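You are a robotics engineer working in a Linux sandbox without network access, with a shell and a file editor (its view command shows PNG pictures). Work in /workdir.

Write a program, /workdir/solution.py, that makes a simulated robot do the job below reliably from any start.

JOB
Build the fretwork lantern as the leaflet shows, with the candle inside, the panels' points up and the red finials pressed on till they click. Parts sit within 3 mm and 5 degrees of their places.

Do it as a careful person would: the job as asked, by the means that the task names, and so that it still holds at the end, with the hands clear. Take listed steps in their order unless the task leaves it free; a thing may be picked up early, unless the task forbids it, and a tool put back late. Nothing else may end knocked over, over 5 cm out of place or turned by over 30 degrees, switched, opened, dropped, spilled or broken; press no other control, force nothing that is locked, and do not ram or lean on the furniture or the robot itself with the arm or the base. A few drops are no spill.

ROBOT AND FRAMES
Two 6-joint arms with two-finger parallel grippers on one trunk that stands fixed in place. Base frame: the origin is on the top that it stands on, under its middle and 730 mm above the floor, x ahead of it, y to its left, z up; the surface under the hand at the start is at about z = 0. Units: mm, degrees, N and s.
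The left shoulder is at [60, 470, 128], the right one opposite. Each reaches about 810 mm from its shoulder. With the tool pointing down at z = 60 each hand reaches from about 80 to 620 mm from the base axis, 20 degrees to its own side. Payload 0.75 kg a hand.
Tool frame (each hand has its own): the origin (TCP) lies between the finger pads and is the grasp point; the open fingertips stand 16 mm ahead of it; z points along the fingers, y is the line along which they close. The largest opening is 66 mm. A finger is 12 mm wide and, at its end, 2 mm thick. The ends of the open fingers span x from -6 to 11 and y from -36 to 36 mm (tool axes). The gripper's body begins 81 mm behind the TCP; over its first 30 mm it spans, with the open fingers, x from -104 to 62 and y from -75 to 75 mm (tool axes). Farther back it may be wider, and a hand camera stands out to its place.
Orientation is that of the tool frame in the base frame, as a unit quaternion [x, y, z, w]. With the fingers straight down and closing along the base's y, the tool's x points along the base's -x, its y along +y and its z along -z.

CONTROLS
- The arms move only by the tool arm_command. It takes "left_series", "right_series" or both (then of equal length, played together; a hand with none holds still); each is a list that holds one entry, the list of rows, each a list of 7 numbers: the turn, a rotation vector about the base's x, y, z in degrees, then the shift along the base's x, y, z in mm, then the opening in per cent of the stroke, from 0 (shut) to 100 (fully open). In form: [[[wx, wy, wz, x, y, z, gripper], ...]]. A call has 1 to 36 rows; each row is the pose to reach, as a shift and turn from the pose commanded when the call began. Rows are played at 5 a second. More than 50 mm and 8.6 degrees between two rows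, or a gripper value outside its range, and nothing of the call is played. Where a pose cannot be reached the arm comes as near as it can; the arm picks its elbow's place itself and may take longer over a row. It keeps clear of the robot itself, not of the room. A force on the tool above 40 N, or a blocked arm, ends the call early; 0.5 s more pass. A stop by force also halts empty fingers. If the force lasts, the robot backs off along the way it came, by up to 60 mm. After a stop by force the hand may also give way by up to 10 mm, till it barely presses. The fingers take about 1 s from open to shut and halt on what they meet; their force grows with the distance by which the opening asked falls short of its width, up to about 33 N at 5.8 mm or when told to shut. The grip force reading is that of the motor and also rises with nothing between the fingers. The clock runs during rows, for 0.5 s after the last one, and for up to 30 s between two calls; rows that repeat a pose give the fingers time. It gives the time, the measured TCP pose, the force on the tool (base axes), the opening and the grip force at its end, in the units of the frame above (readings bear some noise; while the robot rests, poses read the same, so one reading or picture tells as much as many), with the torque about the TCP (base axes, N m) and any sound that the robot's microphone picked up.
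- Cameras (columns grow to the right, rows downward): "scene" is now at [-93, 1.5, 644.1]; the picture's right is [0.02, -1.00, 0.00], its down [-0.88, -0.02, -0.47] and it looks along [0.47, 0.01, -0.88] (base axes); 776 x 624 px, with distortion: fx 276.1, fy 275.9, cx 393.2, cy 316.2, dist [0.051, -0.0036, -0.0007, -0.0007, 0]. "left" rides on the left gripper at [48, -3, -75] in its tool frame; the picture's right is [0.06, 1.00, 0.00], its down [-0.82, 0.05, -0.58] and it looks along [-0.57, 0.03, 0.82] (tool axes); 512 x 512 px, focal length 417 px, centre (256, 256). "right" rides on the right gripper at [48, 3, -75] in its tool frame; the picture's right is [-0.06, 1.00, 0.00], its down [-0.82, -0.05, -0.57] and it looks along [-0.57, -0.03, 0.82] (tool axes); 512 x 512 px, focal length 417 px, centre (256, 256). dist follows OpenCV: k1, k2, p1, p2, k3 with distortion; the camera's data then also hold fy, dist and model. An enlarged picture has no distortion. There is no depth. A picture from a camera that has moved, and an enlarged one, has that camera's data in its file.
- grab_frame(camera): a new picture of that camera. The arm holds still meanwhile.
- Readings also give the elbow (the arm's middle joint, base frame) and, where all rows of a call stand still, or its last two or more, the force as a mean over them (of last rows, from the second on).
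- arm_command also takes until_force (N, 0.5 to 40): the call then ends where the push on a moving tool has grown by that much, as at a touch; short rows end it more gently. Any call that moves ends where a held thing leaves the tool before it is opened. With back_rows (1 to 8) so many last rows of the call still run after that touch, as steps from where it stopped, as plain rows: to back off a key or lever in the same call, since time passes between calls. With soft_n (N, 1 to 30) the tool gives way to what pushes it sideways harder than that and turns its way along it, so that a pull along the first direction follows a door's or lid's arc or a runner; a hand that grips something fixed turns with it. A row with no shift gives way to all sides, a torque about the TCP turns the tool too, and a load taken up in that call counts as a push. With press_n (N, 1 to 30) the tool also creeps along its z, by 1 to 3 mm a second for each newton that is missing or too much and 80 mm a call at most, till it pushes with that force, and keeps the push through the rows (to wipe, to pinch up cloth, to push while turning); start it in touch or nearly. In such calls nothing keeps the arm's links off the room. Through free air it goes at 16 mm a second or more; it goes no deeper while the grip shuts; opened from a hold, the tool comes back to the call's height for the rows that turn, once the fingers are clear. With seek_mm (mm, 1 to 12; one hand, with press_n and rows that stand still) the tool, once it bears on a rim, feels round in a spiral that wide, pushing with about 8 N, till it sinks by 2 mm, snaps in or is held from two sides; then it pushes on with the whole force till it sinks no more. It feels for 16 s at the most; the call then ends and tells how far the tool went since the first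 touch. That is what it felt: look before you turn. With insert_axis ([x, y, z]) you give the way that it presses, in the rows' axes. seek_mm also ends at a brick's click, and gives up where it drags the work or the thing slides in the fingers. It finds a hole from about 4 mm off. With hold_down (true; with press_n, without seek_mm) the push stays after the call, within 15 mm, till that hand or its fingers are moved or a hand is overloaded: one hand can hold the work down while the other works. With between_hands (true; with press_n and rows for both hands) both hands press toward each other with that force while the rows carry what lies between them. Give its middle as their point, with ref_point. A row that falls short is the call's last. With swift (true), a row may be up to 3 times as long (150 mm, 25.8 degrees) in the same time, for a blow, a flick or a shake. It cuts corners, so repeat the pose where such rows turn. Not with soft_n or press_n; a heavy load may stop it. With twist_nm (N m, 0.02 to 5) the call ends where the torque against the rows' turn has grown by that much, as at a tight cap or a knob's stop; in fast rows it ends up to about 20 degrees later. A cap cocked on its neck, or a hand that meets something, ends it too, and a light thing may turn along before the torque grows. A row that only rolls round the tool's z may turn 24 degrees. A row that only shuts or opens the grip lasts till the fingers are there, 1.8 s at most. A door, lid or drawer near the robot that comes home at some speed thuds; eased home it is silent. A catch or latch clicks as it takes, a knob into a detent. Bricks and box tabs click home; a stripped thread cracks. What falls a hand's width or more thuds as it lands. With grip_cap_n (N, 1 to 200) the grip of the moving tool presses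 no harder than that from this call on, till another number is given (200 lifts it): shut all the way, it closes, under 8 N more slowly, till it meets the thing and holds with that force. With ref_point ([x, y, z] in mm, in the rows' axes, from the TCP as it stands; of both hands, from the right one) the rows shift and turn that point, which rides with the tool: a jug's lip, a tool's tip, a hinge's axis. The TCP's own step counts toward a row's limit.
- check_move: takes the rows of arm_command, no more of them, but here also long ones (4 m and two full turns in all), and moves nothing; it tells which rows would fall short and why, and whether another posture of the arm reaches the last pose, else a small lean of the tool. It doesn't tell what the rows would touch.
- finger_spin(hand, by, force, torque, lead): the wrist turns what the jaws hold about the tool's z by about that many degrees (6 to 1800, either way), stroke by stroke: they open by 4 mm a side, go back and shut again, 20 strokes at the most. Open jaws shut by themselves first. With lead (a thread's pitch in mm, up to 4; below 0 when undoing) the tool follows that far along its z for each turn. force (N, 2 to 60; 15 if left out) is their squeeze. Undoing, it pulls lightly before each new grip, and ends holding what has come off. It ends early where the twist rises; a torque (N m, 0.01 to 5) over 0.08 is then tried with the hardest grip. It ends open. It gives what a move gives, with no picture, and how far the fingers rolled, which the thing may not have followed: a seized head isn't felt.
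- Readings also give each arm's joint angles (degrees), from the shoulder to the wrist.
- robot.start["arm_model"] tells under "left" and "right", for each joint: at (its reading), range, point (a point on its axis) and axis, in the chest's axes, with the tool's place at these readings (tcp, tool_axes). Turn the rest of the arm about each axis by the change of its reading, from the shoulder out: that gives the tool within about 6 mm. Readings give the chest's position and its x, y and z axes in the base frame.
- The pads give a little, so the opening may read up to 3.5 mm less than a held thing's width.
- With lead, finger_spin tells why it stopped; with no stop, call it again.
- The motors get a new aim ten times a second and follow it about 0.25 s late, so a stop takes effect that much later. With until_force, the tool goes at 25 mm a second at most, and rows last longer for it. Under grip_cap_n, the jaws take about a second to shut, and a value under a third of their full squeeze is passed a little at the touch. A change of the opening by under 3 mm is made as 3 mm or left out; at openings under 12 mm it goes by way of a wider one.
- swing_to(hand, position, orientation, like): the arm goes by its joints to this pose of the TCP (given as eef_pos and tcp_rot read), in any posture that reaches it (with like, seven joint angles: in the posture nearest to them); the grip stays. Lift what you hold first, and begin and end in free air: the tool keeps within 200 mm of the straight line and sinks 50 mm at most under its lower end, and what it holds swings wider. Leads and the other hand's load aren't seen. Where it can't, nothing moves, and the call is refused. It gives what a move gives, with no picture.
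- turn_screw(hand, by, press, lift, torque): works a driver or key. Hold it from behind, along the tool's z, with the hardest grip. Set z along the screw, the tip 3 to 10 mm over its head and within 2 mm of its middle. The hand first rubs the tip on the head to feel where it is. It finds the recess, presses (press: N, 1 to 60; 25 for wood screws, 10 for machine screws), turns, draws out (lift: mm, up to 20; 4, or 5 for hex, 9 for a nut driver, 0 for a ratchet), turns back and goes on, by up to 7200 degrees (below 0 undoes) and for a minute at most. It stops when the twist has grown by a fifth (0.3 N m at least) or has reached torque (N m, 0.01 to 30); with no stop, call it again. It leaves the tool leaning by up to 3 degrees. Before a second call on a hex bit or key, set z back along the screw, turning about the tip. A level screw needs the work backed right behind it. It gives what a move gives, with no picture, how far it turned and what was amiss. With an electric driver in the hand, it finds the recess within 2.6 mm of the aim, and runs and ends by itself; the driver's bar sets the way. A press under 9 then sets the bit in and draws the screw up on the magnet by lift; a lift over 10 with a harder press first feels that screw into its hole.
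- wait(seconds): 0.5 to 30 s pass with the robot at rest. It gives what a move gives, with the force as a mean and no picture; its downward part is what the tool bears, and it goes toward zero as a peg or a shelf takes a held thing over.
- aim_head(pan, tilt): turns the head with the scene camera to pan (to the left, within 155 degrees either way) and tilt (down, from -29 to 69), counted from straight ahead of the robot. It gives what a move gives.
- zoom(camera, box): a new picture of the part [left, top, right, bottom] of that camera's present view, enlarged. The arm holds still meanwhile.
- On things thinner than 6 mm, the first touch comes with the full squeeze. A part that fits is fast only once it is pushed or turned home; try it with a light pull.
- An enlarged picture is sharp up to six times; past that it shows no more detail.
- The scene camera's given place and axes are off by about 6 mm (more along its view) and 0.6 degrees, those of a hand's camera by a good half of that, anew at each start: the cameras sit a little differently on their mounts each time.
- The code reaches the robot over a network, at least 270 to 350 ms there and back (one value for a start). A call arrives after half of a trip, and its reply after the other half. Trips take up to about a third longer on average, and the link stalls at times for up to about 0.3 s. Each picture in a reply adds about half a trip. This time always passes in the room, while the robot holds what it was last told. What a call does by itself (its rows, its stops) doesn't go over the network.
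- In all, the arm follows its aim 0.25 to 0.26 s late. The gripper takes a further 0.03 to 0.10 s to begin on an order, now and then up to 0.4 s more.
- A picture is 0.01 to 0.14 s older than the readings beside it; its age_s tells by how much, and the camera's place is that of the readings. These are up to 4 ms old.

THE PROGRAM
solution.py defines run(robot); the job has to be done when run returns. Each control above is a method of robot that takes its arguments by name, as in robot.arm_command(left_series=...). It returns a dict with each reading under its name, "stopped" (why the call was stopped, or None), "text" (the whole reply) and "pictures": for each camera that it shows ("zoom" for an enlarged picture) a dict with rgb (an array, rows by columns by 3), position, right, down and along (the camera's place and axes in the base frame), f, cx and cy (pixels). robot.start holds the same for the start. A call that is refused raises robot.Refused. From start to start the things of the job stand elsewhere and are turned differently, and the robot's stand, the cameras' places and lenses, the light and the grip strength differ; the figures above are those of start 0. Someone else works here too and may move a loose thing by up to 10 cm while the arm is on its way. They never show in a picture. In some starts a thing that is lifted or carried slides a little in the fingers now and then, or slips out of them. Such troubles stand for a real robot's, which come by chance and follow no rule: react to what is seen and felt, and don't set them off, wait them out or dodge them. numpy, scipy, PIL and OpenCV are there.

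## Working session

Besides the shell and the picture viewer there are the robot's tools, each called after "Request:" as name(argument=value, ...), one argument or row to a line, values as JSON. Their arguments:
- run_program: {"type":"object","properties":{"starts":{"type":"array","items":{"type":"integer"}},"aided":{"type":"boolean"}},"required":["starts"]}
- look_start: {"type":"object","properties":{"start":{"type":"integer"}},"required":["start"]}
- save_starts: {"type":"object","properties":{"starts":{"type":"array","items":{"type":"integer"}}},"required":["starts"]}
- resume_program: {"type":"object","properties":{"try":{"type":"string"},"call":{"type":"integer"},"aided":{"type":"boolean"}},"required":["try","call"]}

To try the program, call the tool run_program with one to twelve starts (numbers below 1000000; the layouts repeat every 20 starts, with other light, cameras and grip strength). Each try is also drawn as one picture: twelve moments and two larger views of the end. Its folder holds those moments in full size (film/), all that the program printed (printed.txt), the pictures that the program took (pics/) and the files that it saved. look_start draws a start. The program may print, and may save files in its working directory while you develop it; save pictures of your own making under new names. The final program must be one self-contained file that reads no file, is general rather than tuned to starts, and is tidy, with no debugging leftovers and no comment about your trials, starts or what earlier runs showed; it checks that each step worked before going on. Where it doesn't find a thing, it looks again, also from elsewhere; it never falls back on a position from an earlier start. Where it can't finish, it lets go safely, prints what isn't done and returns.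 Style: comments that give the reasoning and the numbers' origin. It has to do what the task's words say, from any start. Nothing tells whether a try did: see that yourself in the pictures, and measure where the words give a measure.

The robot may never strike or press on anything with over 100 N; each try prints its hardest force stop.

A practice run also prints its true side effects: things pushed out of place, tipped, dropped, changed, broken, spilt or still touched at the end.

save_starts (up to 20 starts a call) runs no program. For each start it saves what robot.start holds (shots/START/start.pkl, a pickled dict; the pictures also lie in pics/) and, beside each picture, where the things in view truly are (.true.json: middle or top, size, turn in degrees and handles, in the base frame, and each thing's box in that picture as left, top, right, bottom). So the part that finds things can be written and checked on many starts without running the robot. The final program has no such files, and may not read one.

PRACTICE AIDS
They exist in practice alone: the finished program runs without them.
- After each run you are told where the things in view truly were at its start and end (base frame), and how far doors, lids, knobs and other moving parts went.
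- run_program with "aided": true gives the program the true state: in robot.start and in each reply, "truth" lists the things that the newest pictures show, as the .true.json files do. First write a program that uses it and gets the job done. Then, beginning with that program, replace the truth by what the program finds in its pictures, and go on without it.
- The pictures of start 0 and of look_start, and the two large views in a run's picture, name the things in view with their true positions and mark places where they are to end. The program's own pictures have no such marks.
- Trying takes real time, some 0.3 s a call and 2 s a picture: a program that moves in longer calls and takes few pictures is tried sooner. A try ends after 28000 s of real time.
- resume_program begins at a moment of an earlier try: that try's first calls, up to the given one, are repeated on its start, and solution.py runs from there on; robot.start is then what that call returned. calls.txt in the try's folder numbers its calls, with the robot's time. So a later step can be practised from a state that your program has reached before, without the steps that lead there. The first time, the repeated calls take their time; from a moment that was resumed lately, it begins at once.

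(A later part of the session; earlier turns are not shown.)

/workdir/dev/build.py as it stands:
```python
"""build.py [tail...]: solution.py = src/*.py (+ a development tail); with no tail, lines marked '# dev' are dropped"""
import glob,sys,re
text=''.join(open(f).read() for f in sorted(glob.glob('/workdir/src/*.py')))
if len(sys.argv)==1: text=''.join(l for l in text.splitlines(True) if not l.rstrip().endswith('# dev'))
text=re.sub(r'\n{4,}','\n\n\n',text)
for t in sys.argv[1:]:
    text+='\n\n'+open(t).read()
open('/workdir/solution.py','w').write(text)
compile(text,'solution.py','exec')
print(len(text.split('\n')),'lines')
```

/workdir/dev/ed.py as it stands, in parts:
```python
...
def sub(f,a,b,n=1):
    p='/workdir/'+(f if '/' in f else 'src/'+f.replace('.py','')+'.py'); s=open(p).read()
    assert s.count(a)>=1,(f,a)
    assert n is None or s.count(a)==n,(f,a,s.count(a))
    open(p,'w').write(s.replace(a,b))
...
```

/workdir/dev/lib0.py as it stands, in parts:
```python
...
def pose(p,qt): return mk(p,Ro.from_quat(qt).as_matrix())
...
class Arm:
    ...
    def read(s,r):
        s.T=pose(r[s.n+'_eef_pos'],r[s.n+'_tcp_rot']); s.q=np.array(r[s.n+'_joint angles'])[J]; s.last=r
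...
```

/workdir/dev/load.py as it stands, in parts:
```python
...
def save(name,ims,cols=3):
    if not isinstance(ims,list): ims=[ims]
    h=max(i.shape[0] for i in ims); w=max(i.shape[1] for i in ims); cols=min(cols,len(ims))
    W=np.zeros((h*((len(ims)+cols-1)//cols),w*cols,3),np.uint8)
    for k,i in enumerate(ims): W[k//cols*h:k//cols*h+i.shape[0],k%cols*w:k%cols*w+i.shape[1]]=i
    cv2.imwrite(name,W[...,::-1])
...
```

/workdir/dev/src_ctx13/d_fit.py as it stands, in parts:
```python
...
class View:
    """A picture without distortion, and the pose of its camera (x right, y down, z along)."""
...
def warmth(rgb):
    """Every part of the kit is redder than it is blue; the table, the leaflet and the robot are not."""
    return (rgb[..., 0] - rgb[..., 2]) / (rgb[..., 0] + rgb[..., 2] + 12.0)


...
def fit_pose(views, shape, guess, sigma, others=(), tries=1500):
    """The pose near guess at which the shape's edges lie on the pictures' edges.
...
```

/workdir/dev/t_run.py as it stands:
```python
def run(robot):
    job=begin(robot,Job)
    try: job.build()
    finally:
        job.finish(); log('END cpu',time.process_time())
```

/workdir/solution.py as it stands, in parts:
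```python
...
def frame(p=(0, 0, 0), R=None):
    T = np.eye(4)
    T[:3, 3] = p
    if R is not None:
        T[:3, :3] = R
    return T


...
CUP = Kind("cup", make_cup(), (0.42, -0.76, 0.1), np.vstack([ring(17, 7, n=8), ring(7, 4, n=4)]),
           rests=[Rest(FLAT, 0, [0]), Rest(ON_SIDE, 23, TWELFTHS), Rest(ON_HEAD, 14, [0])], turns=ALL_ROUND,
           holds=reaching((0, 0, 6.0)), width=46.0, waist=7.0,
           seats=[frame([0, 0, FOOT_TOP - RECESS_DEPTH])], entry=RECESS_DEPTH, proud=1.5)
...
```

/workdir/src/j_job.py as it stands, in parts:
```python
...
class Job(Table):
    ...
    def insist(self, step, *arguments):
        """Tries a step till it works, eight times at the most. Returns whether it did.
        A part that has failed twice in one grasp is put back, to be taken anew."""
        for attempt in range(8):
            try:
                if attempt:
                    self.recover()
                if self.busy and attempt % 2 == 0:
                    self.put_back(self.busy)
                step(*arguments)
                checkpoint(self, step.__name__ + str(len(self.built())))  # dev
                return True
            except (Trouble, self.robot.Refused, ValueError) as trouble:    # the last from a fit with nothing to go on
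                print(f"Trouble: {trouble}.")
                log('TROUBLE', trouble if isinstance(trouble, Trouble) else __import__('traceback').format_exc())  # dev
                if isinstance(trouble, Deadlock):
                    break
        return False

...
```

```bash
cd /workdir && cat src/i_cell.py
```

```text
# ----------------------------------------------------------------------------
# The work table: what stands on it, and the moves that every step is made of.
# ----------------------------------------------------------------------------
class Table:
    def __init__(self, robot):
        self.robot = robot
        self.arms = [Arm(robot, "left"), Arm(robot, "right")]
        self.calibration = Calibration(self.arms)
        self.things, self.lost, self.leaflet, self.racks = [], [], [], []
        self.foot = None
        self.lookout = None         # the arm whose camera watches the other one work, if any
        robot.aim_head(pan=0, tilt=62)          # from here on the head stays still, so that it can be calibrated
        self.head = View(robot.grab_frame(camera="scene")["pictures"]["scene"])

    # -- what is where --
    def solids(self, but=()):
        """All that stands on the table."""
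        but = [*but, *(arm.load for arm in self.arms)]
        parts = [s for thing in self.things if thing not in but for s in thing.solids()]
        return STAND + self.leaflet + self.racks + parts

    def loose(self, kind=None):
        return [thing for thing in self.things if kind in (None, thing.kind) and thing.seat is None]

    def built(self, kind=None):
        return [thing for thing in self.things if kind in (None, thing.kind) and thing.seat is not None]

    def lacking(self, kind):
        return kind.count - sum(thing.kind is kind for thing in self.things)

    @property
    def busy(self):
        """The arm that holds something, if any."""
        return next((arm for arm in self.arms if arm.load), None)

    def forget(self, thing):
        self.things.remove(thing)
        self.lost.append(thing)
        if thing is self.foot:
            self.foot = None

    def lantern(self, parts):
        """The foot and these parts as one shape."""
        shape = FOOT.shape
        for part in parts:
            shape = shape.joined(part.kind.shape, part.seat)
        return shape

    def put(self, thing, pose):
        thing.pose = pose
        if thing is self.foot:
            for part in self.built():
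                part.pose = pose @ part.seat

    def fit(self, views, thing, guesses, sigma, tries=700):
        """The best fit of a thing from any of these guesses, with everything else hiding it."""
        others = self.solids(but=[thing])
        others += [s for arm in self.arms if arm.load not in (None, thing) for s in arm.load.solids()]
        fits = [fit_pose(views, thing.kind.shape, guess, sigma, others, tries) for guess in guesses]
        return max(fits, key=lambda fit: fit.merit)

    # -- the head's view --
    def head_shot(self, point):
        """The sharpest picture that the head can give of what is round a point."""
        view = enlarged(self.robot, "scene", self.head, point, 6)
        view.pose, view.screens = self.head.pose, [s for arm in self.arms for s in arm.solids()]
        return view

    def find(self, view, kind, count, anywhere, but=None):
        """Poses and rests of up to count further parts in a picture: as the kit is laid out, or however they are."""
        known = [thing for thing in self.things if thing not in (but, *(arm.load for arm in self.arms))]
        floors = []
        if anywhere and (kind.round or kind is POST):       # their colour shows against the foot and the roof
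            floors = self.racks + [s for thing in known if thing.kind in (FOOT, ROOF) for s in thing.solids()]
        search = Search(view, self.leaflet + [s for thing in known for s in thing.solids()], floors)
        racked = [thing.pose for thing in self.loose(kind) if thing.rest.rack and thing in known]
        return search.find(kind, count, kind.rests + kind.leanings if anywhere else kind.rests[:1], racked)

    def search(self, view, anywhere):
        """Looks in a picture for the parts that are lacking."""
        for kind in (POST, PANEL, FOOT, ROOF, COWL, CUP, CANDLE, FINIAL):       # the tall ones hide the others
            for pose, rest in self.find(view, kind, self.lacking(kind), anywhere) if self.lacking(kind) else []:
                thing = Thing(kind, pose, rest, sure=not anywhere or bool(rest.rack))
                thing.tried = [way for old in self.lost if old.kind is kind and apart(old.pose, pose) < 15
                               for way in old.tried]
                self.things.append(thing)
                self.racks += [(rest.rack, upright(pose))] if rest.rack else []
                log('   found', kind.name, (kind.rests + kind.leanings).index(rest), brief(pose))  # dev
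        self.foot = next(iter(self.loose(FOOT)), None)

    def overview(self):
        self.use(self.busy)
        view = overview(self.robot)
        view.pose, view.screens = self.head.pose, [s for arm in self.arms for s in arm.solids() + arm.load_solids()]
        return view

    def survey(self):
        """Finds the leaflet and the kit as it is laid out, with its racks."""
        view = self.overview()
        self.things, self.racks = [self.foot] if self.foot else [], []
        self.leaflet = find_leaflet(view)
        self.search(view, anywhere=False)

    def locate(self):
        """Makes sure that everything is where it was, and looks for what isn't."""
        view = self.overview()
        if not self.follow_lantern(view):
            self.use(None)          # a hand and what it holds may hide it
            view = self.overview()
            if not self.follow_lantern(view):
                if self.built():
                    raise Trouble("the lantern is not to be seen")
                self.forget(self.foot)
        for thing in self.loose():
            if thing is not self.foot and thing not in [arm.load for arm in self.arms]:
                fit = self.fit([view], thing, [thing.pose], np.multiply(thing.rest.sigma, (0.7, 0.7, 0.3, 1, 1, 0.4)))
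                if fit.support < 0.55 and fit.count > 15:
                    log('   gone', thing.kind.name, brief(thing.pose), fit.support, fit.count)  # dev
                    self.forget(thing)
                elif fit.support > 0.7 and apart(fit.pose, thing.pose) > 3:
                    thing.pose = fit.pose
        self.search(view, anywhere=True)

    def follow_lantern(self, view):
        """Finds the lantern again, though it may have been moved by 10 cm and turned. Returns False if it can't."""
        if self.foot is None or self.foot in [arm.load for arm in self.arms]:
            return True
        parts, here = self.built(), self.foot.pose
        shape, others = self.lantern(parts), self.solids(but=[self.foot] + parts)
        fit = fit_pose([view], shape, here, [3, 3, 0.3, 0.1, 0.1, 2], others)
        if fit.support < 0.65:
            search = Search(view, [])
            likeness = [(kind, search.likeness(kind)) for kind in {FOOT} | {part.kind for part in parts}]
            core = {kind: np.vstack([apply(part.seat, kind.core) for part in parts if part.kind is kind] or [kind.core])
                    for kind, _ in likeness}
            guesses = [nudged(here, [x, y, 0, 0, 0, a]) for x in range(-120, 121, 8) for y in range(-120, 121, 8)
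                       for a in range(-40, 45, 10)]
            guesses.sort(key=lambda T: -sum(sample(image, view.project(apply(T, core[kind]))).sum()
                                            for kind, image in likeness))
            fit = max((fit_pose([view], shape, T, [5, 5, 0.3, 0.1, 0.1, 5], [], tries=700) for T in guesses[:12]),
                      key=lambda fit: fit.merit)
        log('   lantern', round(fit.support, 2), fit.count, difference(fit.pose, here))  # dev
        if fit.support < 0.55 or fit.count < 60:
            return False
        if apart(fit.pose, here) > 2 or abs(difference(fit.pose, here)[5]) > 1:
            self.put(self.foot, upright(shifted(fit.pose, -fit.pose[2, 3] * UP)))
        return True

    def needed(self, kind):
        """The loose parts of a kind, of which there must be one."""
        if not self.loose(kind):
            self.hunt(kind)
        if not self.loose(kind):
            raise Trouble(f"no {kind.name} is to be seen")
        return self.loose(kind)

    def hunt_all(self):
        for kind in KIT:
            if self.lacking(kind):
                self.hunt(kind)

    def hunt(self, kind):
        """Looks for a lacking part with the hands' cameras, first where the head can't see.
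        An arm that isn't calibrated sees things up to 30 mm off, and would take known ones for new."""
        points = table_grid(25.0).reshape(-1, 3) + 10 * UP
        points = points[(points[:, 0] < 520) & (np.abs(points[:, 1]) < 420)]
        solids, wanted = self.solids(), self.lacking(kind)
        worth = 1.0 + 12 * hidden(self.head.eye, points, solids + [s for arm in self.arms for s in arm.solids()], 8.0)
        for arm, _ in itertools.product(self.ready or self.arms, range(4)):
            if self.lacking(kind) < wanted:
                return
            self.use(arm)
            room, best = self.room(arm), None
            for q in arm.viewpoints(points, 330, 450)[:80]:
                view = arm.view_at(q)
                seen = view.shows(points, 25) & (view.project(points)[:, 1] < 300) & (lengths(points - view.eye) < 550)
                seen[seen] = ~hidden(view.eye, points[seen], solids, 5.0)
                if (best is None or worth @ seen > worth @ best[1]) and room.at(q, 45.0) >= 45.0:
                    best = (q, seen)
            if best:
                self.go(arm, best[0], Arm.STROKE)
                worth[best[1]] *= 0.1
                self.search(arm.look(), anywhere=True)

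    # -- moves --
    def room(self, arm, also=()):
        others = [s for other in self.arms if other is not arm for s in other.solids() + other.load_solids()]
        opening = max(arm.opening, arm.asked)
        return Room(arm, [*self.solids(), *others, *also], opening, arm.load and arm.load.kind, arm.hold)

    def go(self, arm, q, opening=None):
        if q is None:
            raise Trouble(f"the {arm.name} arm can't reach that far")
        arm.fix_aim()
        arm.asked = arm.asked if opening is None else opening
        arm.follow(self.room(arm).route(q))

    def use(self, arm):
        """Parks every other arm beside its own base, where it is out of the way and of the head's view."""
        self.lookout = None
        for other in self.arms:
            q = other.joints_for(frame([250, -430 * other.side, 260], pointing(0)))
            if other is not arm and np.abs(q - other.q).max() > 8:
                self.go(other, q)

    # -- calibration --
    def calibrate(self, arm):
        """Looks at the foot from one posture after another, each the most telling, till none tells much."""
        cal, misses = self.calibration, 0
        for _ in range(10):
            room, solids = self.room(arm), self.solids(but=[self.foot])
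            marks = apply(cal.foot, [(*c, FOOT_TOP) for c in CORNERS + square(62)])
            choice = [q for q in arm.viewpoints([apply(cal.foot, FOOT_TOP * UP)], 230, 360)[:70]
                      if hidden(arm.camera_at(q)[:3, 3], marks, solids, 3.0).sum() < 2 and room.at(q, 45.0) >= 45.0]
            q = max(choice[:35], key=lambda q: cal.worth(arm, q) - np.abs(q - arm.q).max() / 150, default=None)
            if q is None or cal.worth(arm, q) < 1.0:
                return
            self.use(arm)
            self.go(arm, q)
            misses = 0 if cal.observe(arm, arm.look(), solids) else misses + 1
            if misses > 1:
                raise Trouble("the foot isn't where it was")
            self.put(self.foot, cal.foot)

    def calibrate_all(self):
        """First the arms; then the head's camera, good to 6 mm and 0.6 degrees, is made to agree with them."""
        vague = not self.calibration.sights
        self.calibration.new_place(upright(shifted(self.foot.pose, -self.foot.pose[2, 3] * UP)), 8 if vague else 3, 1.5)
        for arm in sorted(self.arms, key=lambda arm: apart(arm.tool, self.foot.pose)):
            self.calibrate(arm)
        self.use(None)
        view = self.head_shot(self.foot.pose[:3, 3])
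        spread = spread_about(frame(view.eye), self.foot.pose, [5, 5, 7, 0.5, 0.5, 0.5]) * (1.0 if vague else 0.16)
        fit = fit_pose([view], FOOT.shape, self.foot.pose, spread, self.solids(but=[self.foot]), tries=5000)
        if fit.support < 0.65:
            raise Trouble("the foot isn't where it was")
        self.head.correct(self.foot.pose @ inv(fit.pose))
        log('calibrated', brief(self.foot.pose), difference(fit.pose, self.foot.pose), [sum(s[0] is arm for s in self.calibration.sights) for arm in self.arms], *[arm.errors for arm in self.arms])  # dev

    @property
    def ready(self):
        """The arms that have seen enough of the foot to be trusted."""
        return [arm for arm in self.arms if sum(sight[0] is arm for sight in self.calibration.sights) >= 3]

    # -- taking and leaving --
    def face(self, post, views):
        """Gives a post the quarter turn that puts its grooves where the pictures show them; its edges can hardly tell.
        A groove is darker than the wood on either side, or the table shows through it: its contrast is 0.25 or more,
        and that of a plain face 0.18 at the most. Returns whether the post had to be turned."""
        middles = np.array([(x, 0, POST_BODY) for x in (-6.3, -7.5, -8.7)] + [(-10, 0, z) for z in (30, 50, 70, 90)])
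        marks = (middles[:, None] + [(0, 0, 0), (0, -6, 0), (0, 6, 0)]).reshape(-1, 3)
        normals = np.where(middles[:, 2:] == POST_BODY, UP, (-1, 0, 0))
        poses, grooved = [post.pose @ frame(R=rot_z(a)) for a in QUARTERS], np.zeros(4)
        screens = self.solids(but=[post]) + post.solids()[:1]       # the last is its pin
        for view, (k, T) in itertools.product(views, enumerate(poses)):
            points = apply(T, marks)
            clear = view.shows(points) & ~hidden(view.eye, points, screens + view.screens, 0.8)
            facing = (unit(view.eye - points[::3]) * (normals @ T[:3, :3].T)).sum(axis=1) > 0.25
            seen = facing & clear.reshape(-1, 3).all(axis=1)
            colours = view.colours(view.project(points).reshape(-1, 3, 2))
            looks = np.dstack([np.log(colours.sum(axis=2) + 10), 3 * warmth(colours)])
            contrast = lengths(looks[:, 1:] - looks[:, :1]).min(axis=1)
            grooved[k] += np.median(contrast[seen]) - 0.22 if seen.any() else 0
        best = np.argmax(grooved + np.roll(grooved, -1) + (0.05, 0, 0, 0))
        log('   grooves', grooved, 'TURNED' if best else '')  # dev
        post.pose = poses[best]
        return best > 0

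    def see(self, thing, view):
        """Puts a thing's pose right from a hand's picture, in which it may also turn up elsewhere or upset."""
        kind, before = thing.kind, thing.pose
        guesses = [before @ frame(R=rot_z(a)) for a in (QUARTERS if kind is POST else [0])]
        fit = self.fit([view], thing, guesses, [*thing.rest.sigma[:5], min(thing.rest.sigma[5], 3)], 2500)
        log('   seen', round(fit.support, 2), difference(fit.pose, before))  # dev
        found = [(fit.pose, thing.rest)] if fit.support > 0.7 else []
        if not (found and thing.sure):
            found = self.find(view, kind, 1, anywhere=True, but=thing) + found
            if found: log('   refound', kind.name, len(found), (kind.rests + kind.leanings).index(found[0][1]), brief(found[0][0]))  # dev
        if not found:
            self.forget(thing)
            raise Trouble(f"the {kind.name} isn't where it was")
        (thing.pose, thing.rest), thing.sure = found[0], True
        if kind is POST:
            self.face(thing, [view])
        if apart(thing.pose, before) > 15:
            thing.tried = []

    def examine(self, thing):
        """Takes a hand's camera to a thing: from afar it can't be told how a fallen part lies."""
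        core, solids = apply(thing.pose, thing.kind.core), self.solids(but=[thing])
        for arm in sorted(self.ready, key=lambda arm: norm(arm.shoulder - core[0])):
            room, near = self.room(arm), 150 + 2 * thing.kind.radius
            choice = [q for q in arm.viewpoints([core.mean(axis=0)], near, near + 90)[:80]
                      if not hidden(arm.camera_at(q)[:3, 3], core, solids, 2.0).any() and room.at(q, 30.0) >= 30.0]
            if choice:
                self.use(arm)
                self.go(arm, min(choice, key=lambda q: strain(arm, arm.tool_at(q), 0)), Arm.STROKE)
                return self.see(thing, arm.look())

    def reconcile(self, views, thing, guess, spread):
        """A hand's camera that sees little of the lantern is placed only roughly by it. The held part, which the
        other cameras see too, places it better. Returns whether the first view has been put right that way."""
        if views[0].slack is None or len(views) == 1:
            return False
        slack, views[0].slack = np.pad(views[0].slack, (0, 3)), None
        own = self.fit(views[:1], thing, [guess], spread)
        rest = self.fit(views[1:], thing, [own.pose], own.covariance + slack)
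        if min(own.support, rest.support) < 0.8:
            return False
        shift = slack @ np.linalg.solve(own.covariance + slack, difference(rest.pose, own.pose))
        views[0].correct(frame(shift[:3]))
        log('      reconciled', shift[:3], round(own.support, 2), round(rest.support, 2))  # dev
        return True

    def see_load(self, arm, views, sigma):
        """Finds how the hand holds its part. The first picture is the hand's own.
        A part may slide down and swing between the pads, but it can hardly move across them."""
        thing, tool = arm.load, views[0].tool
        guess, pad = tool @ arm.hold, tool @ frame(PAD)
        firm = spread_about(pad, guess, [sigma] * 4 + [1.5, sigma])
        fit = self.fit(views, thing, [guess], firm)
        if fit.support < 0.8 and self.reconcile(views, thing, guess, firm):
            return self.see_load(arm, views, sigma)
        for enough, slides, swings, spread in ((0.92, (0, 5, 10), [0], [2.5, 0.6, 2.5, 1.2, 2.5, 0.8]),
                                               (0.7, (0, 10, 20), range(-45, 46, 15), [4, 1, 4, 2, 5, 1.5])):
            if fit.support < enough:
                guesses = [shifted(pad @ frame(R=rot_y(swing)) @ inv(pad) @ guess, -slide * UP)
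                           for slide in slides for swing in swings]
                other = self.fit(views, thing, guesses, spread_about(pad, guess, spread), 7500 // len(guesses))
                fit = other if other.merit > fit.merit + 0.15 * fit.count else fit
        if fit.support < 0.65 and len(views) > 1:       # the cameras disagree: go by the nearer ones
            return self.see_load(arm, views[:-1], sigma)
        if fit.support < 0.6:
            raise Trouble(f"the {thing.kind.name} isn't in the fingers as it should be")
        if norm(difference(fit.pose @ inv(guess) @ pad, pad)[:3]) > 2.5 or norm(difference(fit.pose, guess)[3:]) > 4: log('   SLID', round(fit.support, 2), difference(fit.pose @ inv(guess) @ pad, pad))  # dev
        thing.pose, arm.hold = fit.pose, inv(tool) @ fit.pose

    def vantage(self, arm, T):
        """The nearest posture back along the fingers from T at which the hand has 12 mm to spare."""
        room = self.room(arm)
        for back, up in itertools.product(np.arange(BACK_OFF, 140, 10), (0, 15)):
            q = arm.joints_for(shifted(T, up * UP - back * T[:3, 2]))
            if q is not None and room.at(q, 12.0) >= 12.0:
                return q
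        return arm.joints_for(shifted(T, -BACK_OFF * T[:3, 2]))

    def take(self, plan, lift):
        """Looks at the thing from close by, grips it and lifts it.
        Returns False, with the thing's pose put right, if that isn't what the plan counted on."""
        arm, thing, kind = plan.arm, plan.thing, plan.thing.kind
        before, turn = thing.pose, plan.turn
        self.use(arm)
        thing.tried.append((arm, plan.grasp))
        self.go(arm, self.vantage(arm, before @ turn @ plan.grasp), kind.opening)
        self.see(thing, arm.look())
        if apart(thing.pose, before) > 5 or norm(difference(thing.pose, before)[3:]) > 8:
            del thing.tried[-1:]
            return False
        T = thing.pose @ turn @ plan.grasp
        arm.slide(shifted(T, -25 * T[:3, 2]), pace=8)
        arm.slide(T, pace=6)
        if norm(difference(arm.tool, T)[:3]) > 8:
            raise Trouble(f"the fingers can't get round the {kind.name}")
        arm.settle(T, PAD, within=1.0, tries=4)
        hold = inv(arm.tool) @ thing.pose @ turn
        hold[1, 3] = inv(plan.grasp)[1, 3]          # the fingers centre what they close on
        arm.grip(0.0)
        if not max(kind.width - 4.5, 1.2) < arm.opening < kind.width + 1.5:        # the pads give by up to 3.5 mm
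            raise Trouble(f"the fingers didn't close on the {kind.name}")
        arm.load, arm.hold, thing.home = thing, hold, thing.pose @ turn
        thing.seat, thing.place, thing.done = None, None, False
        if arm.by_mast:
            arm.draw_back(BACK_OFF)
        else:
            arm.slide(shifted(arm.tool, lift * UP), pace=4, free=False)
        self.see_load(arm, [arm.look()], 1.5)
        log('   hold', difference(arm.hold, inv(plan.grasp)), arm.opening)  # dev
        return True

    def leave(self, arm):
        """Opens the fingers and draws them back. The thing is taken to stay where the hand had it."""
        thing = arm.load
        thing.pose, arm.load, arm.hold = arm.carried, None, None
        arm.grip(thing.kind.opening)
        arm.draw_back(BACK_OFF)

    def set_down(self, arm, goal):
        """Puts the held thing on the table, and looks how it stays there."""
        thing = arm.load
        self.go(arm, arm.joints_for(shifted(goal, 12 * UP) @ inv(arm.hold)))
        for push in (2.0, 5.0, 8.0):
            self.see_load(arm, [arm.look()], 0.5)
            arm.slide(shifted(goal, -push * UP) @ inv(arm.hold), pace=3, free=False)
            short = arm.carried[2, 3] - goal[2, 3]
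            if short < 2 or arm.pressure > 6:
                break
        if short > 8:           # far from the foot, an arm's heights are off by up to 5 mm
            raise Trouble(f"something lies where the {thing.kind.name} was to go")
        self.leave(arm)
        thing.rest, thing.tried = thing.kind.standing or thing.rest, []
        thing.sure = tilt_of(goal) < 1 and thing.rest is thing.kind.standing
        thing.pose = upright(thing.pose) if thing.sure else thing.pose
        self.see(thing, arm.look())
```

```bash
cd /workdir && grep -n "^11[89] \|^13[01] \|^14[23] \|^15[45] " runs/058_start1004/fits.txt | cut -c1-200 | head -20; ls runs/058_start1004/pics | sed -n 1,3p; ls runs/058_start1004/pics | grep -E "^(11[89]|13[01]|14[23]|15[45])_" 
```

```text
272:119 cup 0.65 119:113/174 moved [-0.71  0.6  -0.14 -0.12  0.45  0.  ] sd [0.21 0.16 0.44 0.73 0.74 0.1 ]
273:119 cup 0.64 119:112/174 moved [ 0.39 -0.28 -0.41 -0.01  0.35  0.  ] sd [0.21 0.16 0.44 0.73 0.74 0.1 ]
274:119 cup 0.06 119:9/174 moved [ 1.78  0.56 -0.02 -0.04  0.05 -0.  ] sd [0.33 0.42 0.79 0.97 0.94 0.1 ]
275:119 cup 0.06 119:12/176 moved [ 2.54 -5.    0.03  0.05  0.04 -0.  ] sd [0.37 0.35 0.79 0.99 0.92 0.1 ]
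276:119 cup 0.11 119:13/151 moved [-4.36  4.1   0.15 -0.16  0.15  0.  ] sd [0.27 0.24 0.71 0.94 0.93 0.1 ]
277:119 cup 0.06 119:9/178 moved [-1.03  3.35 -0.01 -0.09 -0.22 -0.  ] sd [0.4  0.3  0.8  0.96 0.95 0.1 ]
278:119 cup 0.22 119:21/107 moved [ 8.05  7.18 -0.07  0.56 -0.16 10.62] sd [0.56 0.22 0.78 0.45 0.95 0.61]
279:119 cup 0.27 119:29/121 moved [ 0.89 -2.47  0.05  0.01 -0.75  0.89] sd [0.24 0.17 0.77 1.   0.56 0.57]
280:119 cup 0.18 119:28/183 moved [ 9.07 -0.49 -0.08 -0.24 -0.45  2.3 ] sd [0.2  0.26 0.76 0.91 0.56 0.48]
281:119 cup 0.20 119:35/183 moved [ 4.44  4.66 -0.13  0.01 -0.08  3.69] sd [0.22 0.18 0.76 1.   0.51 0.44]
282:119 cup 0.19 119:36/183 moved [-0.76 -0.53 -0.28 -0.24  0.45 -2.86] sd [0.27 0.19 0.76 0.93 0.7  0.5 ]
283:119 cup 0.15 119:27/176 moved [-1.   -0.91  0.04  0.11 -0.02 -6.94] sd [0.34 0.17 0.79 0.57 1.   0.51]
284:119 cup 0.15 119:18/119 moved [ 4.01  2.91 -0.01 -0.37 -0.32 12.03] sd [0.33 0.22 0.79 0.81 0.84 0.93]
285:119 cup 0.18 119:22/120 moved [ 5.44 -2.23 -0.01 -0.14 -0.22  7.66] sd [0.25 0.23 0.78 0.96 0.69 0.7 ]
286:119 cup 0.19 119:25/120 moved [  5.71   1.23  -0.05  -0.04   0.12 -13.06] sd [0.28 0.18 0.79 0.97 0.69 0.8 ]
287:119 cup 0.18 119:22/114 moved [ 5.84  8.06 -0.   -0.38  0.2   2.65] sd [0.33 0.19 0.8  0.57 0.9  0.79]
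288:119 cup 0.21 119:22/104 moved [ 1.54 -2.97  0.01 -0.1  -0.04 15.71] sd [0.34 0.39 0.8  0.85 0.99 1.  ]
289:119 cup 0.15 119:31/183 moved [ 2.59 -0.03 -0.01 -0.27 -0.17  1.44] sd [0.26 0.16 0.79 0.69 0.9  0.56]
290:119 cup 0.18 119:23/114 moved [ 3.    1.74  0.01 -0.12  0.09 27.01] sd [0.39 0.31 0.8  0.66 0.88 0.93]
291:119 cup 0.22 119:40/175 moved [ 3.38 -2.27 -0.1   0.8   0.01  0.7 ] sd [0.5  0.11 0.78 0.44 1.   0.3 ]
000_left.json
000_left.png
000_right.json
118_right.json
118_right.png
130_zoom.json
130_zoom.png
142_zoom.json
142_zoom.png
143_zoom.json
143_zoom.png
154_zoom.json
154_zoom.png
155_zoom.json
155_zoom.png
```

```bash
cd /workdir && ls runs/058_start1004/fit | wc -l; ls runs/058_start1004/fit | sed -n 1,3p; cat dev/mont.py | head -20; ls runs/058_start1004/pics | grep right.png | sed -n 20,40p | tr '\n' ' '
```

```text
222
0015.jpg
0017.jpg
0019.jpg
import sys
from PIL import Image, ImageDraw
# usage: mont.py out cols width files...
out=sys.argv[1]; cols=int(sys.argv[2]); w=int(sys.argv[3]); fs=sys.argv[4:]
ims=[Image.open(f).convert('RGB') for f in fs]
ims=[i.resize((w,int(i.height*w/i.width)),Image.LANCZOS) for i in ims]
h=max(i.height for i in ims)
W=Image.new('RGB',(cols*w,h*((len(ims)+cols-1)//cols)))
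for k,i in enumerate(ims):
    ImageDraw.Draw(i).text((3,3),fs[k].split('/')[-1],fill=(255,255,0))
    W.paste(i,((k%cols)*w,(k//cols)*h))
W.save(out)
116_right.png 118_right.png 121_right.png 133_right.png 145_right.png 158_right.png 171_right.png 184_right.png 187_right.png 192_right.png 194_right.png 201_right.png 206_right.png 221_right.png 227_right.png 230_right.png 236_right.png 241_right.png 564_right.png 570_right.png 572_right.png 
```

```bash
cd /workdir && d=runs/058_start1004/fit; ls $d | grep -E "^01(1|3|4|5)" | tr '\n' ' '; python3 dev/mont.py /tmp/m.png 2 640 $d/0119.jpg $d/0131.jpg $d/0143.jpg $d/0155.jpg
```

```text
0119.jpg 0131.jpg 0143.jpg 0155.jpg 0157.jpg 
```

View /tmp/m.png

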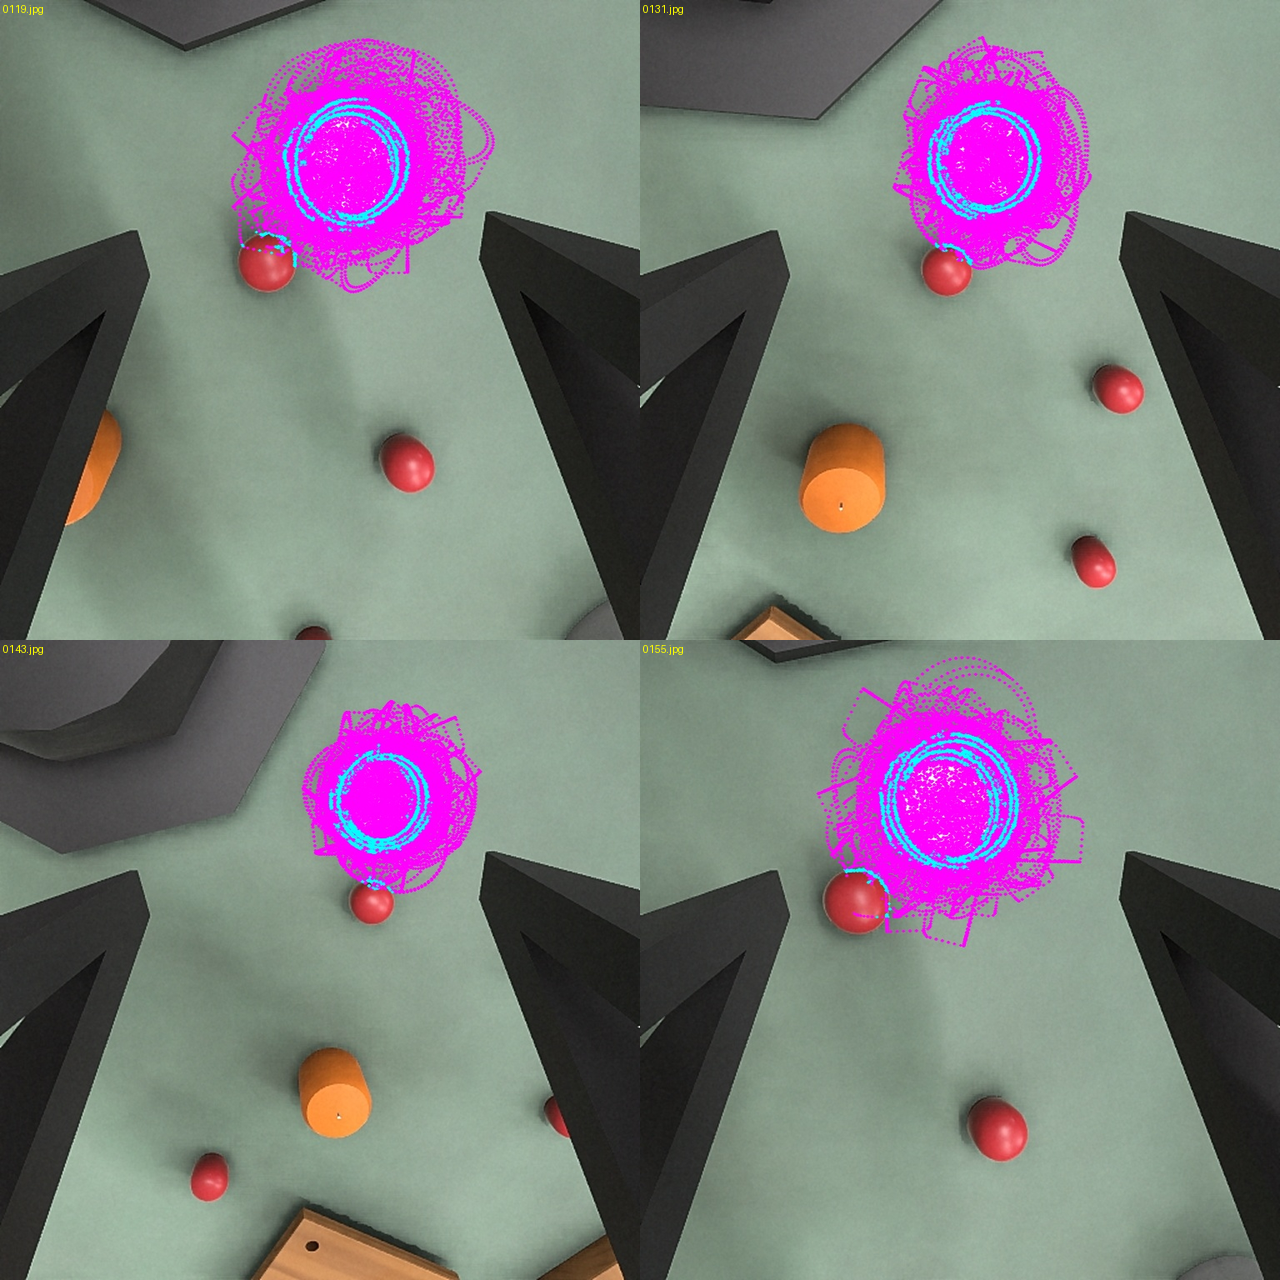

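```bash
cd /workdir && python3 - <<'E'
from PIL import Image
d='runs/058_start1004/pics/'
C={'121':(277,130),'133':(276,128),'145':(303,127),'158':(246,128)}
W=Image.new('RGB',(1200,1200))
for k,(n,(x,y)) in enumerate(C.items()):
    im=Image.open(d+n+'_right.png').crop((x-70,y-70,x+70,y+70)).resize((600,600),Image.BICUBIC)
    W.paste(im,((k%2)*600,(k//2)*600))
W.save('/tmp/m.png')
E
cat src/d_fit.py | sed -n 1,185p
```

```text
# ----------------------------------------------------------------------------
# Pictures, and fitting a shape's edges to them.
# ----------------------------------------------------------------------------
class View:
    """A picture without distortion, and the pose of its camera (x right, y down, z along)."""

    def __init__(self, picture):
        self.rgb = picture["rgb"]
        self.smooth = cv2.GaussianBlur(self.rgb.astype(np.float32), (0, 0), 0.7)
        axes = np.c_[picture["right"], picture["down"], picture["along"]]
        self.pose = frame(picture["position"], Rotation.from_matrix(axes).as_matrix())
        self.f = picture["f"]
        # The given centre counts from the picture's corner, array indices from the first pixel's middle.
        self.centre = np.array([picture["cx"], picture["cy"]]) - 0.5
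        self.size = np.array(self.rgb.shape[1::-1])
        self.tool = frame()     # the pose of the hand that the camera rides on
        self.screens = []       # the parts of the robot that are in the picture
        self.slack = None       # the covariance of the camera's place, where that is in doubt

    def correct(self, C):
        """Moves the camera, and the robot with it."""
        self.pose, self.tool = C @ self.pose, C @ self.tool
        self.screens = [(solid, C @ T) for solid, T in self.screens]

    @property
    def eye(self):
        return self.pose[:3, 3]

    def project(self, points):
        c = apply(inv(self.pose), points)
        return self.centre + self.f * c[..., :2] / np.maximum(c[..., 2:], 1e-3)

    def ray(self, pixel):
        xy = (np.asarray(pixel, float) - self.centre) / self.f
        return np.concatenate([xy, np.ones_like(xy[..., :1])], axis=-1) @ self.pose[:3, :3].T

    def on_level(self, pixel, z):
        d = self.ray(pixel)
        return self.eye + d * (z - self.eye[2]) / np.minimum(d[..., 2:], -1e-3)

    def shows(self, points, border=3):
        uv = self.project(points)
        return ((uv > border) & (uv < self.size - 1 - border)).all(axis=-1)

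    def colours(self, uv):
        uv = np.asarray(uv, np.float32)
        grid = uv.reshape(uv.shape[0], -1, 2)
        out = cv2.remap(self.smooth, grid[..., 0], grid[..., 1], cv2.INTER_LINEAR, borderMode=cv2.BORDER_REPLICATE)
        return out.reshape(*uv.shape[:-1], 3)


def enlarged(robot, camera, view, point, times):
    """A new picture of what a camera with this view has round a point, enlarged so many times."""
    half = view.size / times / 2
    middle = np.clip(view.project(point), half, view.size - half)
    return View(robot.zoom(camera=camera, box=np.r_[middle - half, middle + half].tolist())["pictures"]["zoom"])


def warmth(rgb):
    """Every part of the kit is redder than it is blue; the table, the leaflet and the robot are not."""
    return (rgb[..., 0] - rgb[..., 2]) / (rgb[..., 0] + rgb[..., 2] + 12.0)


class Matches:
    """For each visible edge sample of a shape: the likeliest picture edges along its normal."""
    PEAKS = 4

    def __init__(self, view, shape, T, others, spread):
        rows = shape.seen_from(apply(inv(T), view.eye))
        points = apply(T, rows[:, :3])
        along = view.project(points + 0.01 * rows[:, 3:6] @ T[:3, :3].T) - view.project(points)
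        depth = (points - view.eye) @ view.pose[:3, 2]
        keep = view.shows(points) & (depth > 10)
        keep &= np.linalg.norm(along, axis=1) * depth / (0.01 * view.f) > 0.08     # not seen end-on
        keep[keep] = ~(hidden(view.eye, points[keep], shape.placed(T), -0.12)
                       | hidden(view.eye, points[keep], others, 0.4)
                       | hidden(view.eye, points[keep], view.screens, 0.0))
        self.rows, self.points, depth = rows[keep], points[keep], depth[keep]
        self.count = len(self.rows)
        if not self.count:
            return
        along = unit(along[keep])
        self.normal = np.c_[-along[:, 1], along[:, 0]]      # to the edge's right, away from the material
        self.uv = view.project(self.points)
        self.scale = view.f / depth                         # pixels per mm
        slant = ((self.uv - view.centre) / view.f * self.normal).sum(axis=1)
        pull = np.c_[self.normal, -slant] @ view.pose[:3, :3].T * self.scale[:, None]
        self.jacobian = np.c_[pull, np.radians(np.cross(self.points - T[:3, 3], pull))]
        self.doubt = np.sqrt(((self.jacobian @ spread) ** 2).sum(axis=1))
        self._find_peaks(view, along, int(np.clip(2.5 * np.percentile(self.doubt, 90) + 4, 5, 90)))

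    def _find_peaks(self, view, along, reach):
        steps = np.arange(-reach - 2, reach + 3, dtype=float)
        line = self.uv[:, None] + steps[None, :, None] * self.normal[:, None]
        profile = sum(view.colours(line + k * along[:, None]) for k in (-1.5, 0, 1.5)) / 3
        change = (profile[:, 2:] - profile[:, :-2]) / 2
        steep = np.linalg.norm(change, axis=2)
        before, here, after = steep[:, :-2], steep[:, 1:-1], steep[:, 2:]
        inner, outer = profile[:, :-4], profile[:, 4:]
        # Contrast is taken relative to the brightness; 4 % a pixel is about what wood grain gives.
        contrast = here / (np.linalg.norm(profile[:, 2:-2], axis=2) + 40)
        strength = contrast ** 2 / (contrast ** 2 + 0.035 ** 2)
        strength *= (here > before) & (here >= after)
        strength *= np.maximum(warmth(inner), warmth(outer)) > 0.07
        strength *= (self.rows[:, 6, None] != Shape.RIM) | (outer.sum(axis=2) < inner.sum(axis=2))
        inside = ((line[:, 2:-2] > 1) & (line[:, 2:-2] < view.size - 2)).all(axis=2)
        strength *= inside
        offset = steps[2:-2] + 0.5 * (before - after) / np.minimum(before - 2 * here + after, -1e-6) * (strength > 0)
        near = np.exp(-0.5 * (offset / (2 * self.doubt[:, None] + 3)) ** 2)
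        best = np.argsort(-strength * near, axis=1)[:, :self.PEAKS]
        self.offset = np.take_along_axis(offset, best, axis=1)
        self.strength = np.take_along_axis(strength, best, axis=1)


class Fit:
    """A fitted pose, its covariance, and the share of the visible edges that were found in the picture."""

    def __init__(self, pose, covariance, support, count):
        self.pose, self.covariance, self.support, self.count = pose, covariance, support, count

    @property
    def sigma(self):
        return np.sqrt(np.diag(self.covariance))

    @property
    def merit(self):
        """For choosing among fits: edges found count for it, and edges missed count double against it."""
        return self.count * (3 * self.support - 2)


def fit_pose(views, shape, guess, sigma, others=(), tries=1500):
    """The pose near guess at which the shape's edges lie on the pictures' edges.

    sigma says how far off the guess may be: six standard deviations (shift, turn) or a covariance.
    Many poses drawn from that spread are scored first, since a part's edges run close beside
    one another and a plain descent would settle on the wrong one.
    """
    prior = np.diag(np.square(sigma, dtype=float)) if np.ndim(sigma) == 1 else np.array(sigma)
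    stiffness, root = np.linalg.inv(prior), np.linalg.cholesky(prior)
    rng = np.random.default_rng(0)
    T, result = guess, Fit(guess, prior, 0.0, 0)
    for share, draws in ((1.0, tries), (0.35, tries // 3), (0.08, 0), (0.02, 0)):
        found = [m for m in (Matches(v, shape, T, others, share * root) for v in views) if m.count]
        if sum(m.count for m in found) < 6:
            return Fit(guess, prior, 0.0, 0)
        J, offset, strength, doubt, scale, rows = (
            np.concatenate([getattr(m, k) for m in found])
            for k in ("jacobian", "offset", "strength", "doubt", "scale", "rows"))
        weight = rows[:, 7]
        sharp = np.hypot(0.55, 0.1 * scale)         # pixels: blur, and 0.1 mm for the model
        moved = difference(T, guess)

        def agreement(d, width):
            miss = offset - (d @ J.T)[..., None]
            return strength * np.exp(-0.5 * (miss / width[:, None]) ** 2)

        def score(d, width):
            far = np.einsum("...i,ij,...j", d + moved, stiffness, d + moved)
            return agreement(d, width).max(axis=-1) @ weight - 0.004 * weight.sum() * far

        def descend(d, widths):
            for width in widths:
                agree = agreement(d, width)
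                total = agree.sum(axis=1)
                target = (agree * offset).sum(axis=1) / (total + 1e-9)
                # Neighbouring samples share their errors, so about three count as one.
                w = weight * total / (total + 0.3) / width ** 2 / 3
                H = J.T @ (J * w[:, None]) + stiffness
                d = np.linalg.solve(H, J.T @ (w * target) - stiffness @ moved)
            return d, H

        starts = np.zeros((1, 6))
        if draws:
            drawn = (rng.standard_normal((draws, 6)) @ (share * root).T).astype(np.float32)
            marks = np.concatenate([score(part, np.hypot(sharp, 0.25 * doubt))
                                    for part in np.array_split(drawn, 1 + draws // 200)])
            starts = np.vstack([starts, drawn[np.argsort(-marks)[:10]]])
        widths = [np.hypot(sharp, k * doubt) for k in (0.25, 0.25, 0.15, 0.1, 0.05, 0, 0, 0)]
        d, H = max((descend(d, widths) for d in starts), key=lambda r: score(r[0], sharp))
        T = nudged(T, d)
        hits = (np.abs(offset - (J @ d)[:, None]) < 2 * sharp[:, None]) & (strength > 0.25)
        result = Fit(T, np.linalg.inv(H), float(hits.any(axis=1) @ weight / weight.sum()), len(weight))
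    return result
```

View /tmp/m.png

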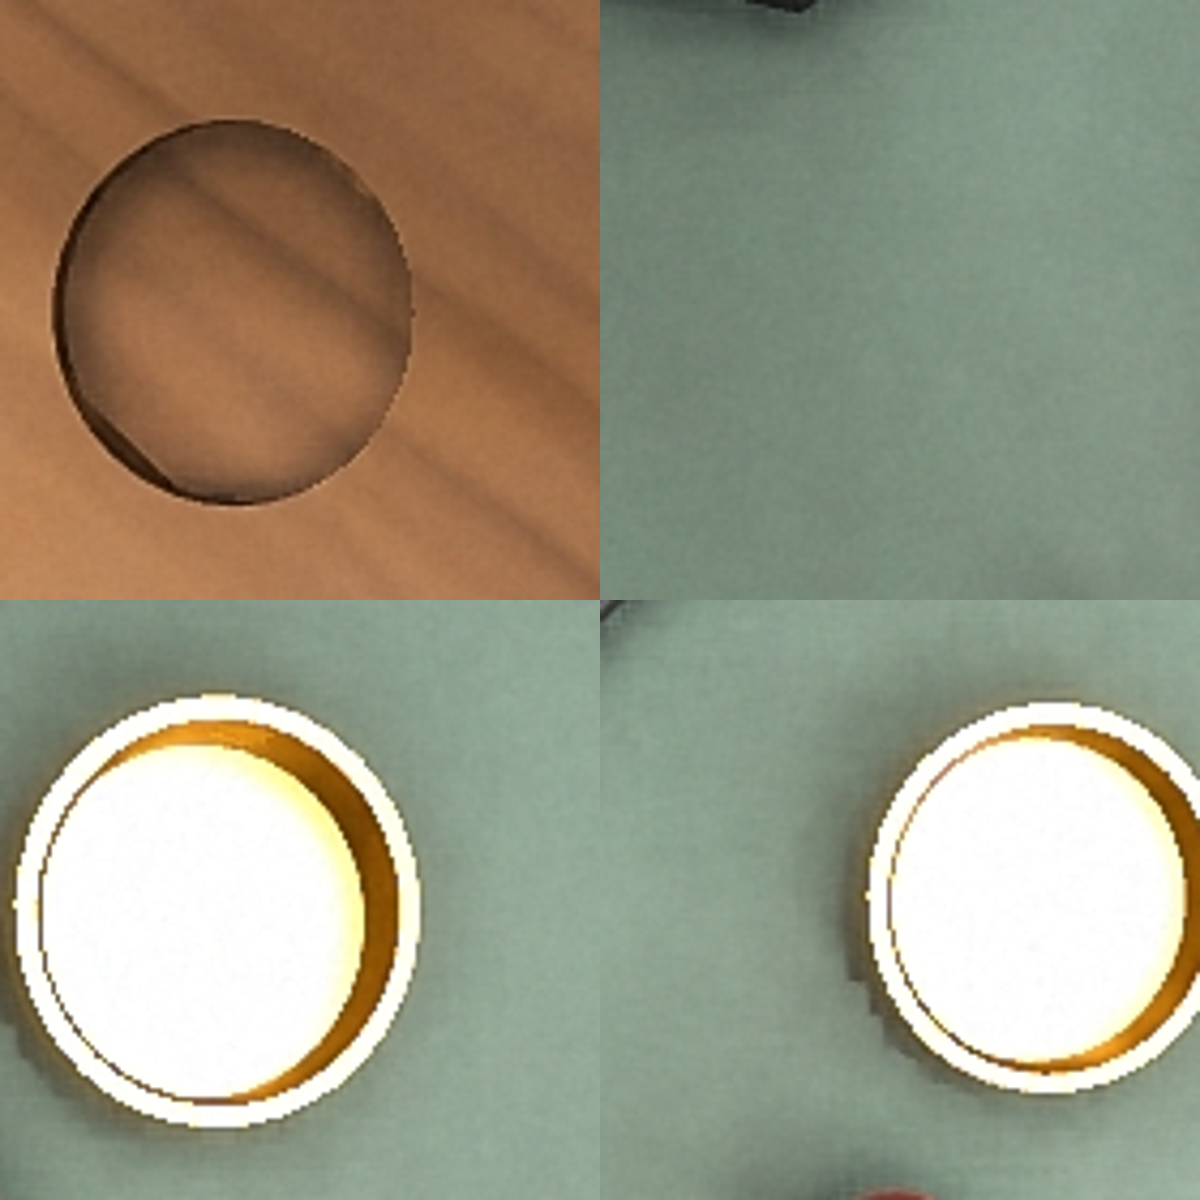

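```bash
cd /workdir && cat > /tmp/e2.py <<'E'
exec(open('dev/ed.py').read())
sub('src/d_fit.py','''        strength *= np.maximum(warmth(inner), warmth(outer)) > 0.07
''','''        glare = inner.min(axis=2) > 230         # from straight above, the brass cup mirrors the lamp
        strength *= (np.maximum(warmth(inner), warmth(outer)) > 0.07) | glare
''')
f='src/j_job.py'
sub(f,'eight times at the most','twelve times at the most')
sub(f,'for attempt in range(8):','for attempt in range(12):')
E
cp solution.py /tmp/old_sol.py; python3 /tmp/e2.py && python3 dev/build.py && cp solution.py /tmp/new_sol.py && cat > /tmp/gl.py <<'E'
import sys,json,numpy as np,importlib
from PIL import Image
sys.path.insert(0,'/tmp')
for mod in ('old_sol','new_sol'):
    S=importlib.import_module(mod)
    out=[]
    for n in ('145','158','171','184','187'):
        d='runs/058_start1004/pics/%s_right'%n
        j=json.load(open(d+'.json')); 
        p=dict(rgb=np.array(Image.open(d+'.png').convert('RGB')),position=j['position'],right=j['right'],down=j['down'],along=j['along'],f=j['f'],cx=j['cx'],cy=j['cy'])
        v=S.View(p)
        best=max((S.fit_pose([v],S.CUP.shape,S.frame([54+dx,-308+dy,0]),[5,5,5,1,1,.1],[],1500) for dx in range(-20,21,10) for dy in range(-20,21,10)),key=lambda f:f.merit)
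        out.append((n,round(best.support,2),best.count,best.pose[:3,3].round(1).tolist()))
    print(mod,*out,sep='\n  ')
E
python3 /tmp/gl.py
```

```text
2418 lines
old_sol
  ('145', 0.64, 174, [50.1, -295.4, -2.1])
  ('158', 0.61, 176, [50.9, -291.5, -12.0])
  ('171', 0.69, 177, [53.3, -292.8, 2.0])
  ('184', 0.84, 177, [50.4, -295.5, -3.1])
  ('187', 0.83, 145, [51.7, -299.7, -3.4])
new_sol
  ('145', 0.8, 175, [50.0, -295.4, -1.8])
  ('158', 0.8, 175, [51.8, -294.0, 0.4])
  ('171', 0.82, 178, [53.0, -292.5, 0.9])
  ('184', 0.87, 176, [50.4, -295.5, -3.1])
  ('187', 1.0, 146, [51.6, -299.6, -3.2])
```

```bash
cd /workdir && python3 dev/build.py && python3 dev/lint.py -a && python3 dev/build.py dev/common.py dev/t_run.py && rm -f runs/04*/cp_*.pkl runs/05[0-5]*/cp_*.pkl; df -h /workdir | tail -1
```

```text
2418 lines
attribute? 137 hull.equations
attribute? 138 hull.simplices
attribute? 2390 contextlib.suppress
attribute? 137 hull.equations
unused: []
long: []
2525 lines
/dev/vda        252G   32G   50G  39% /
```

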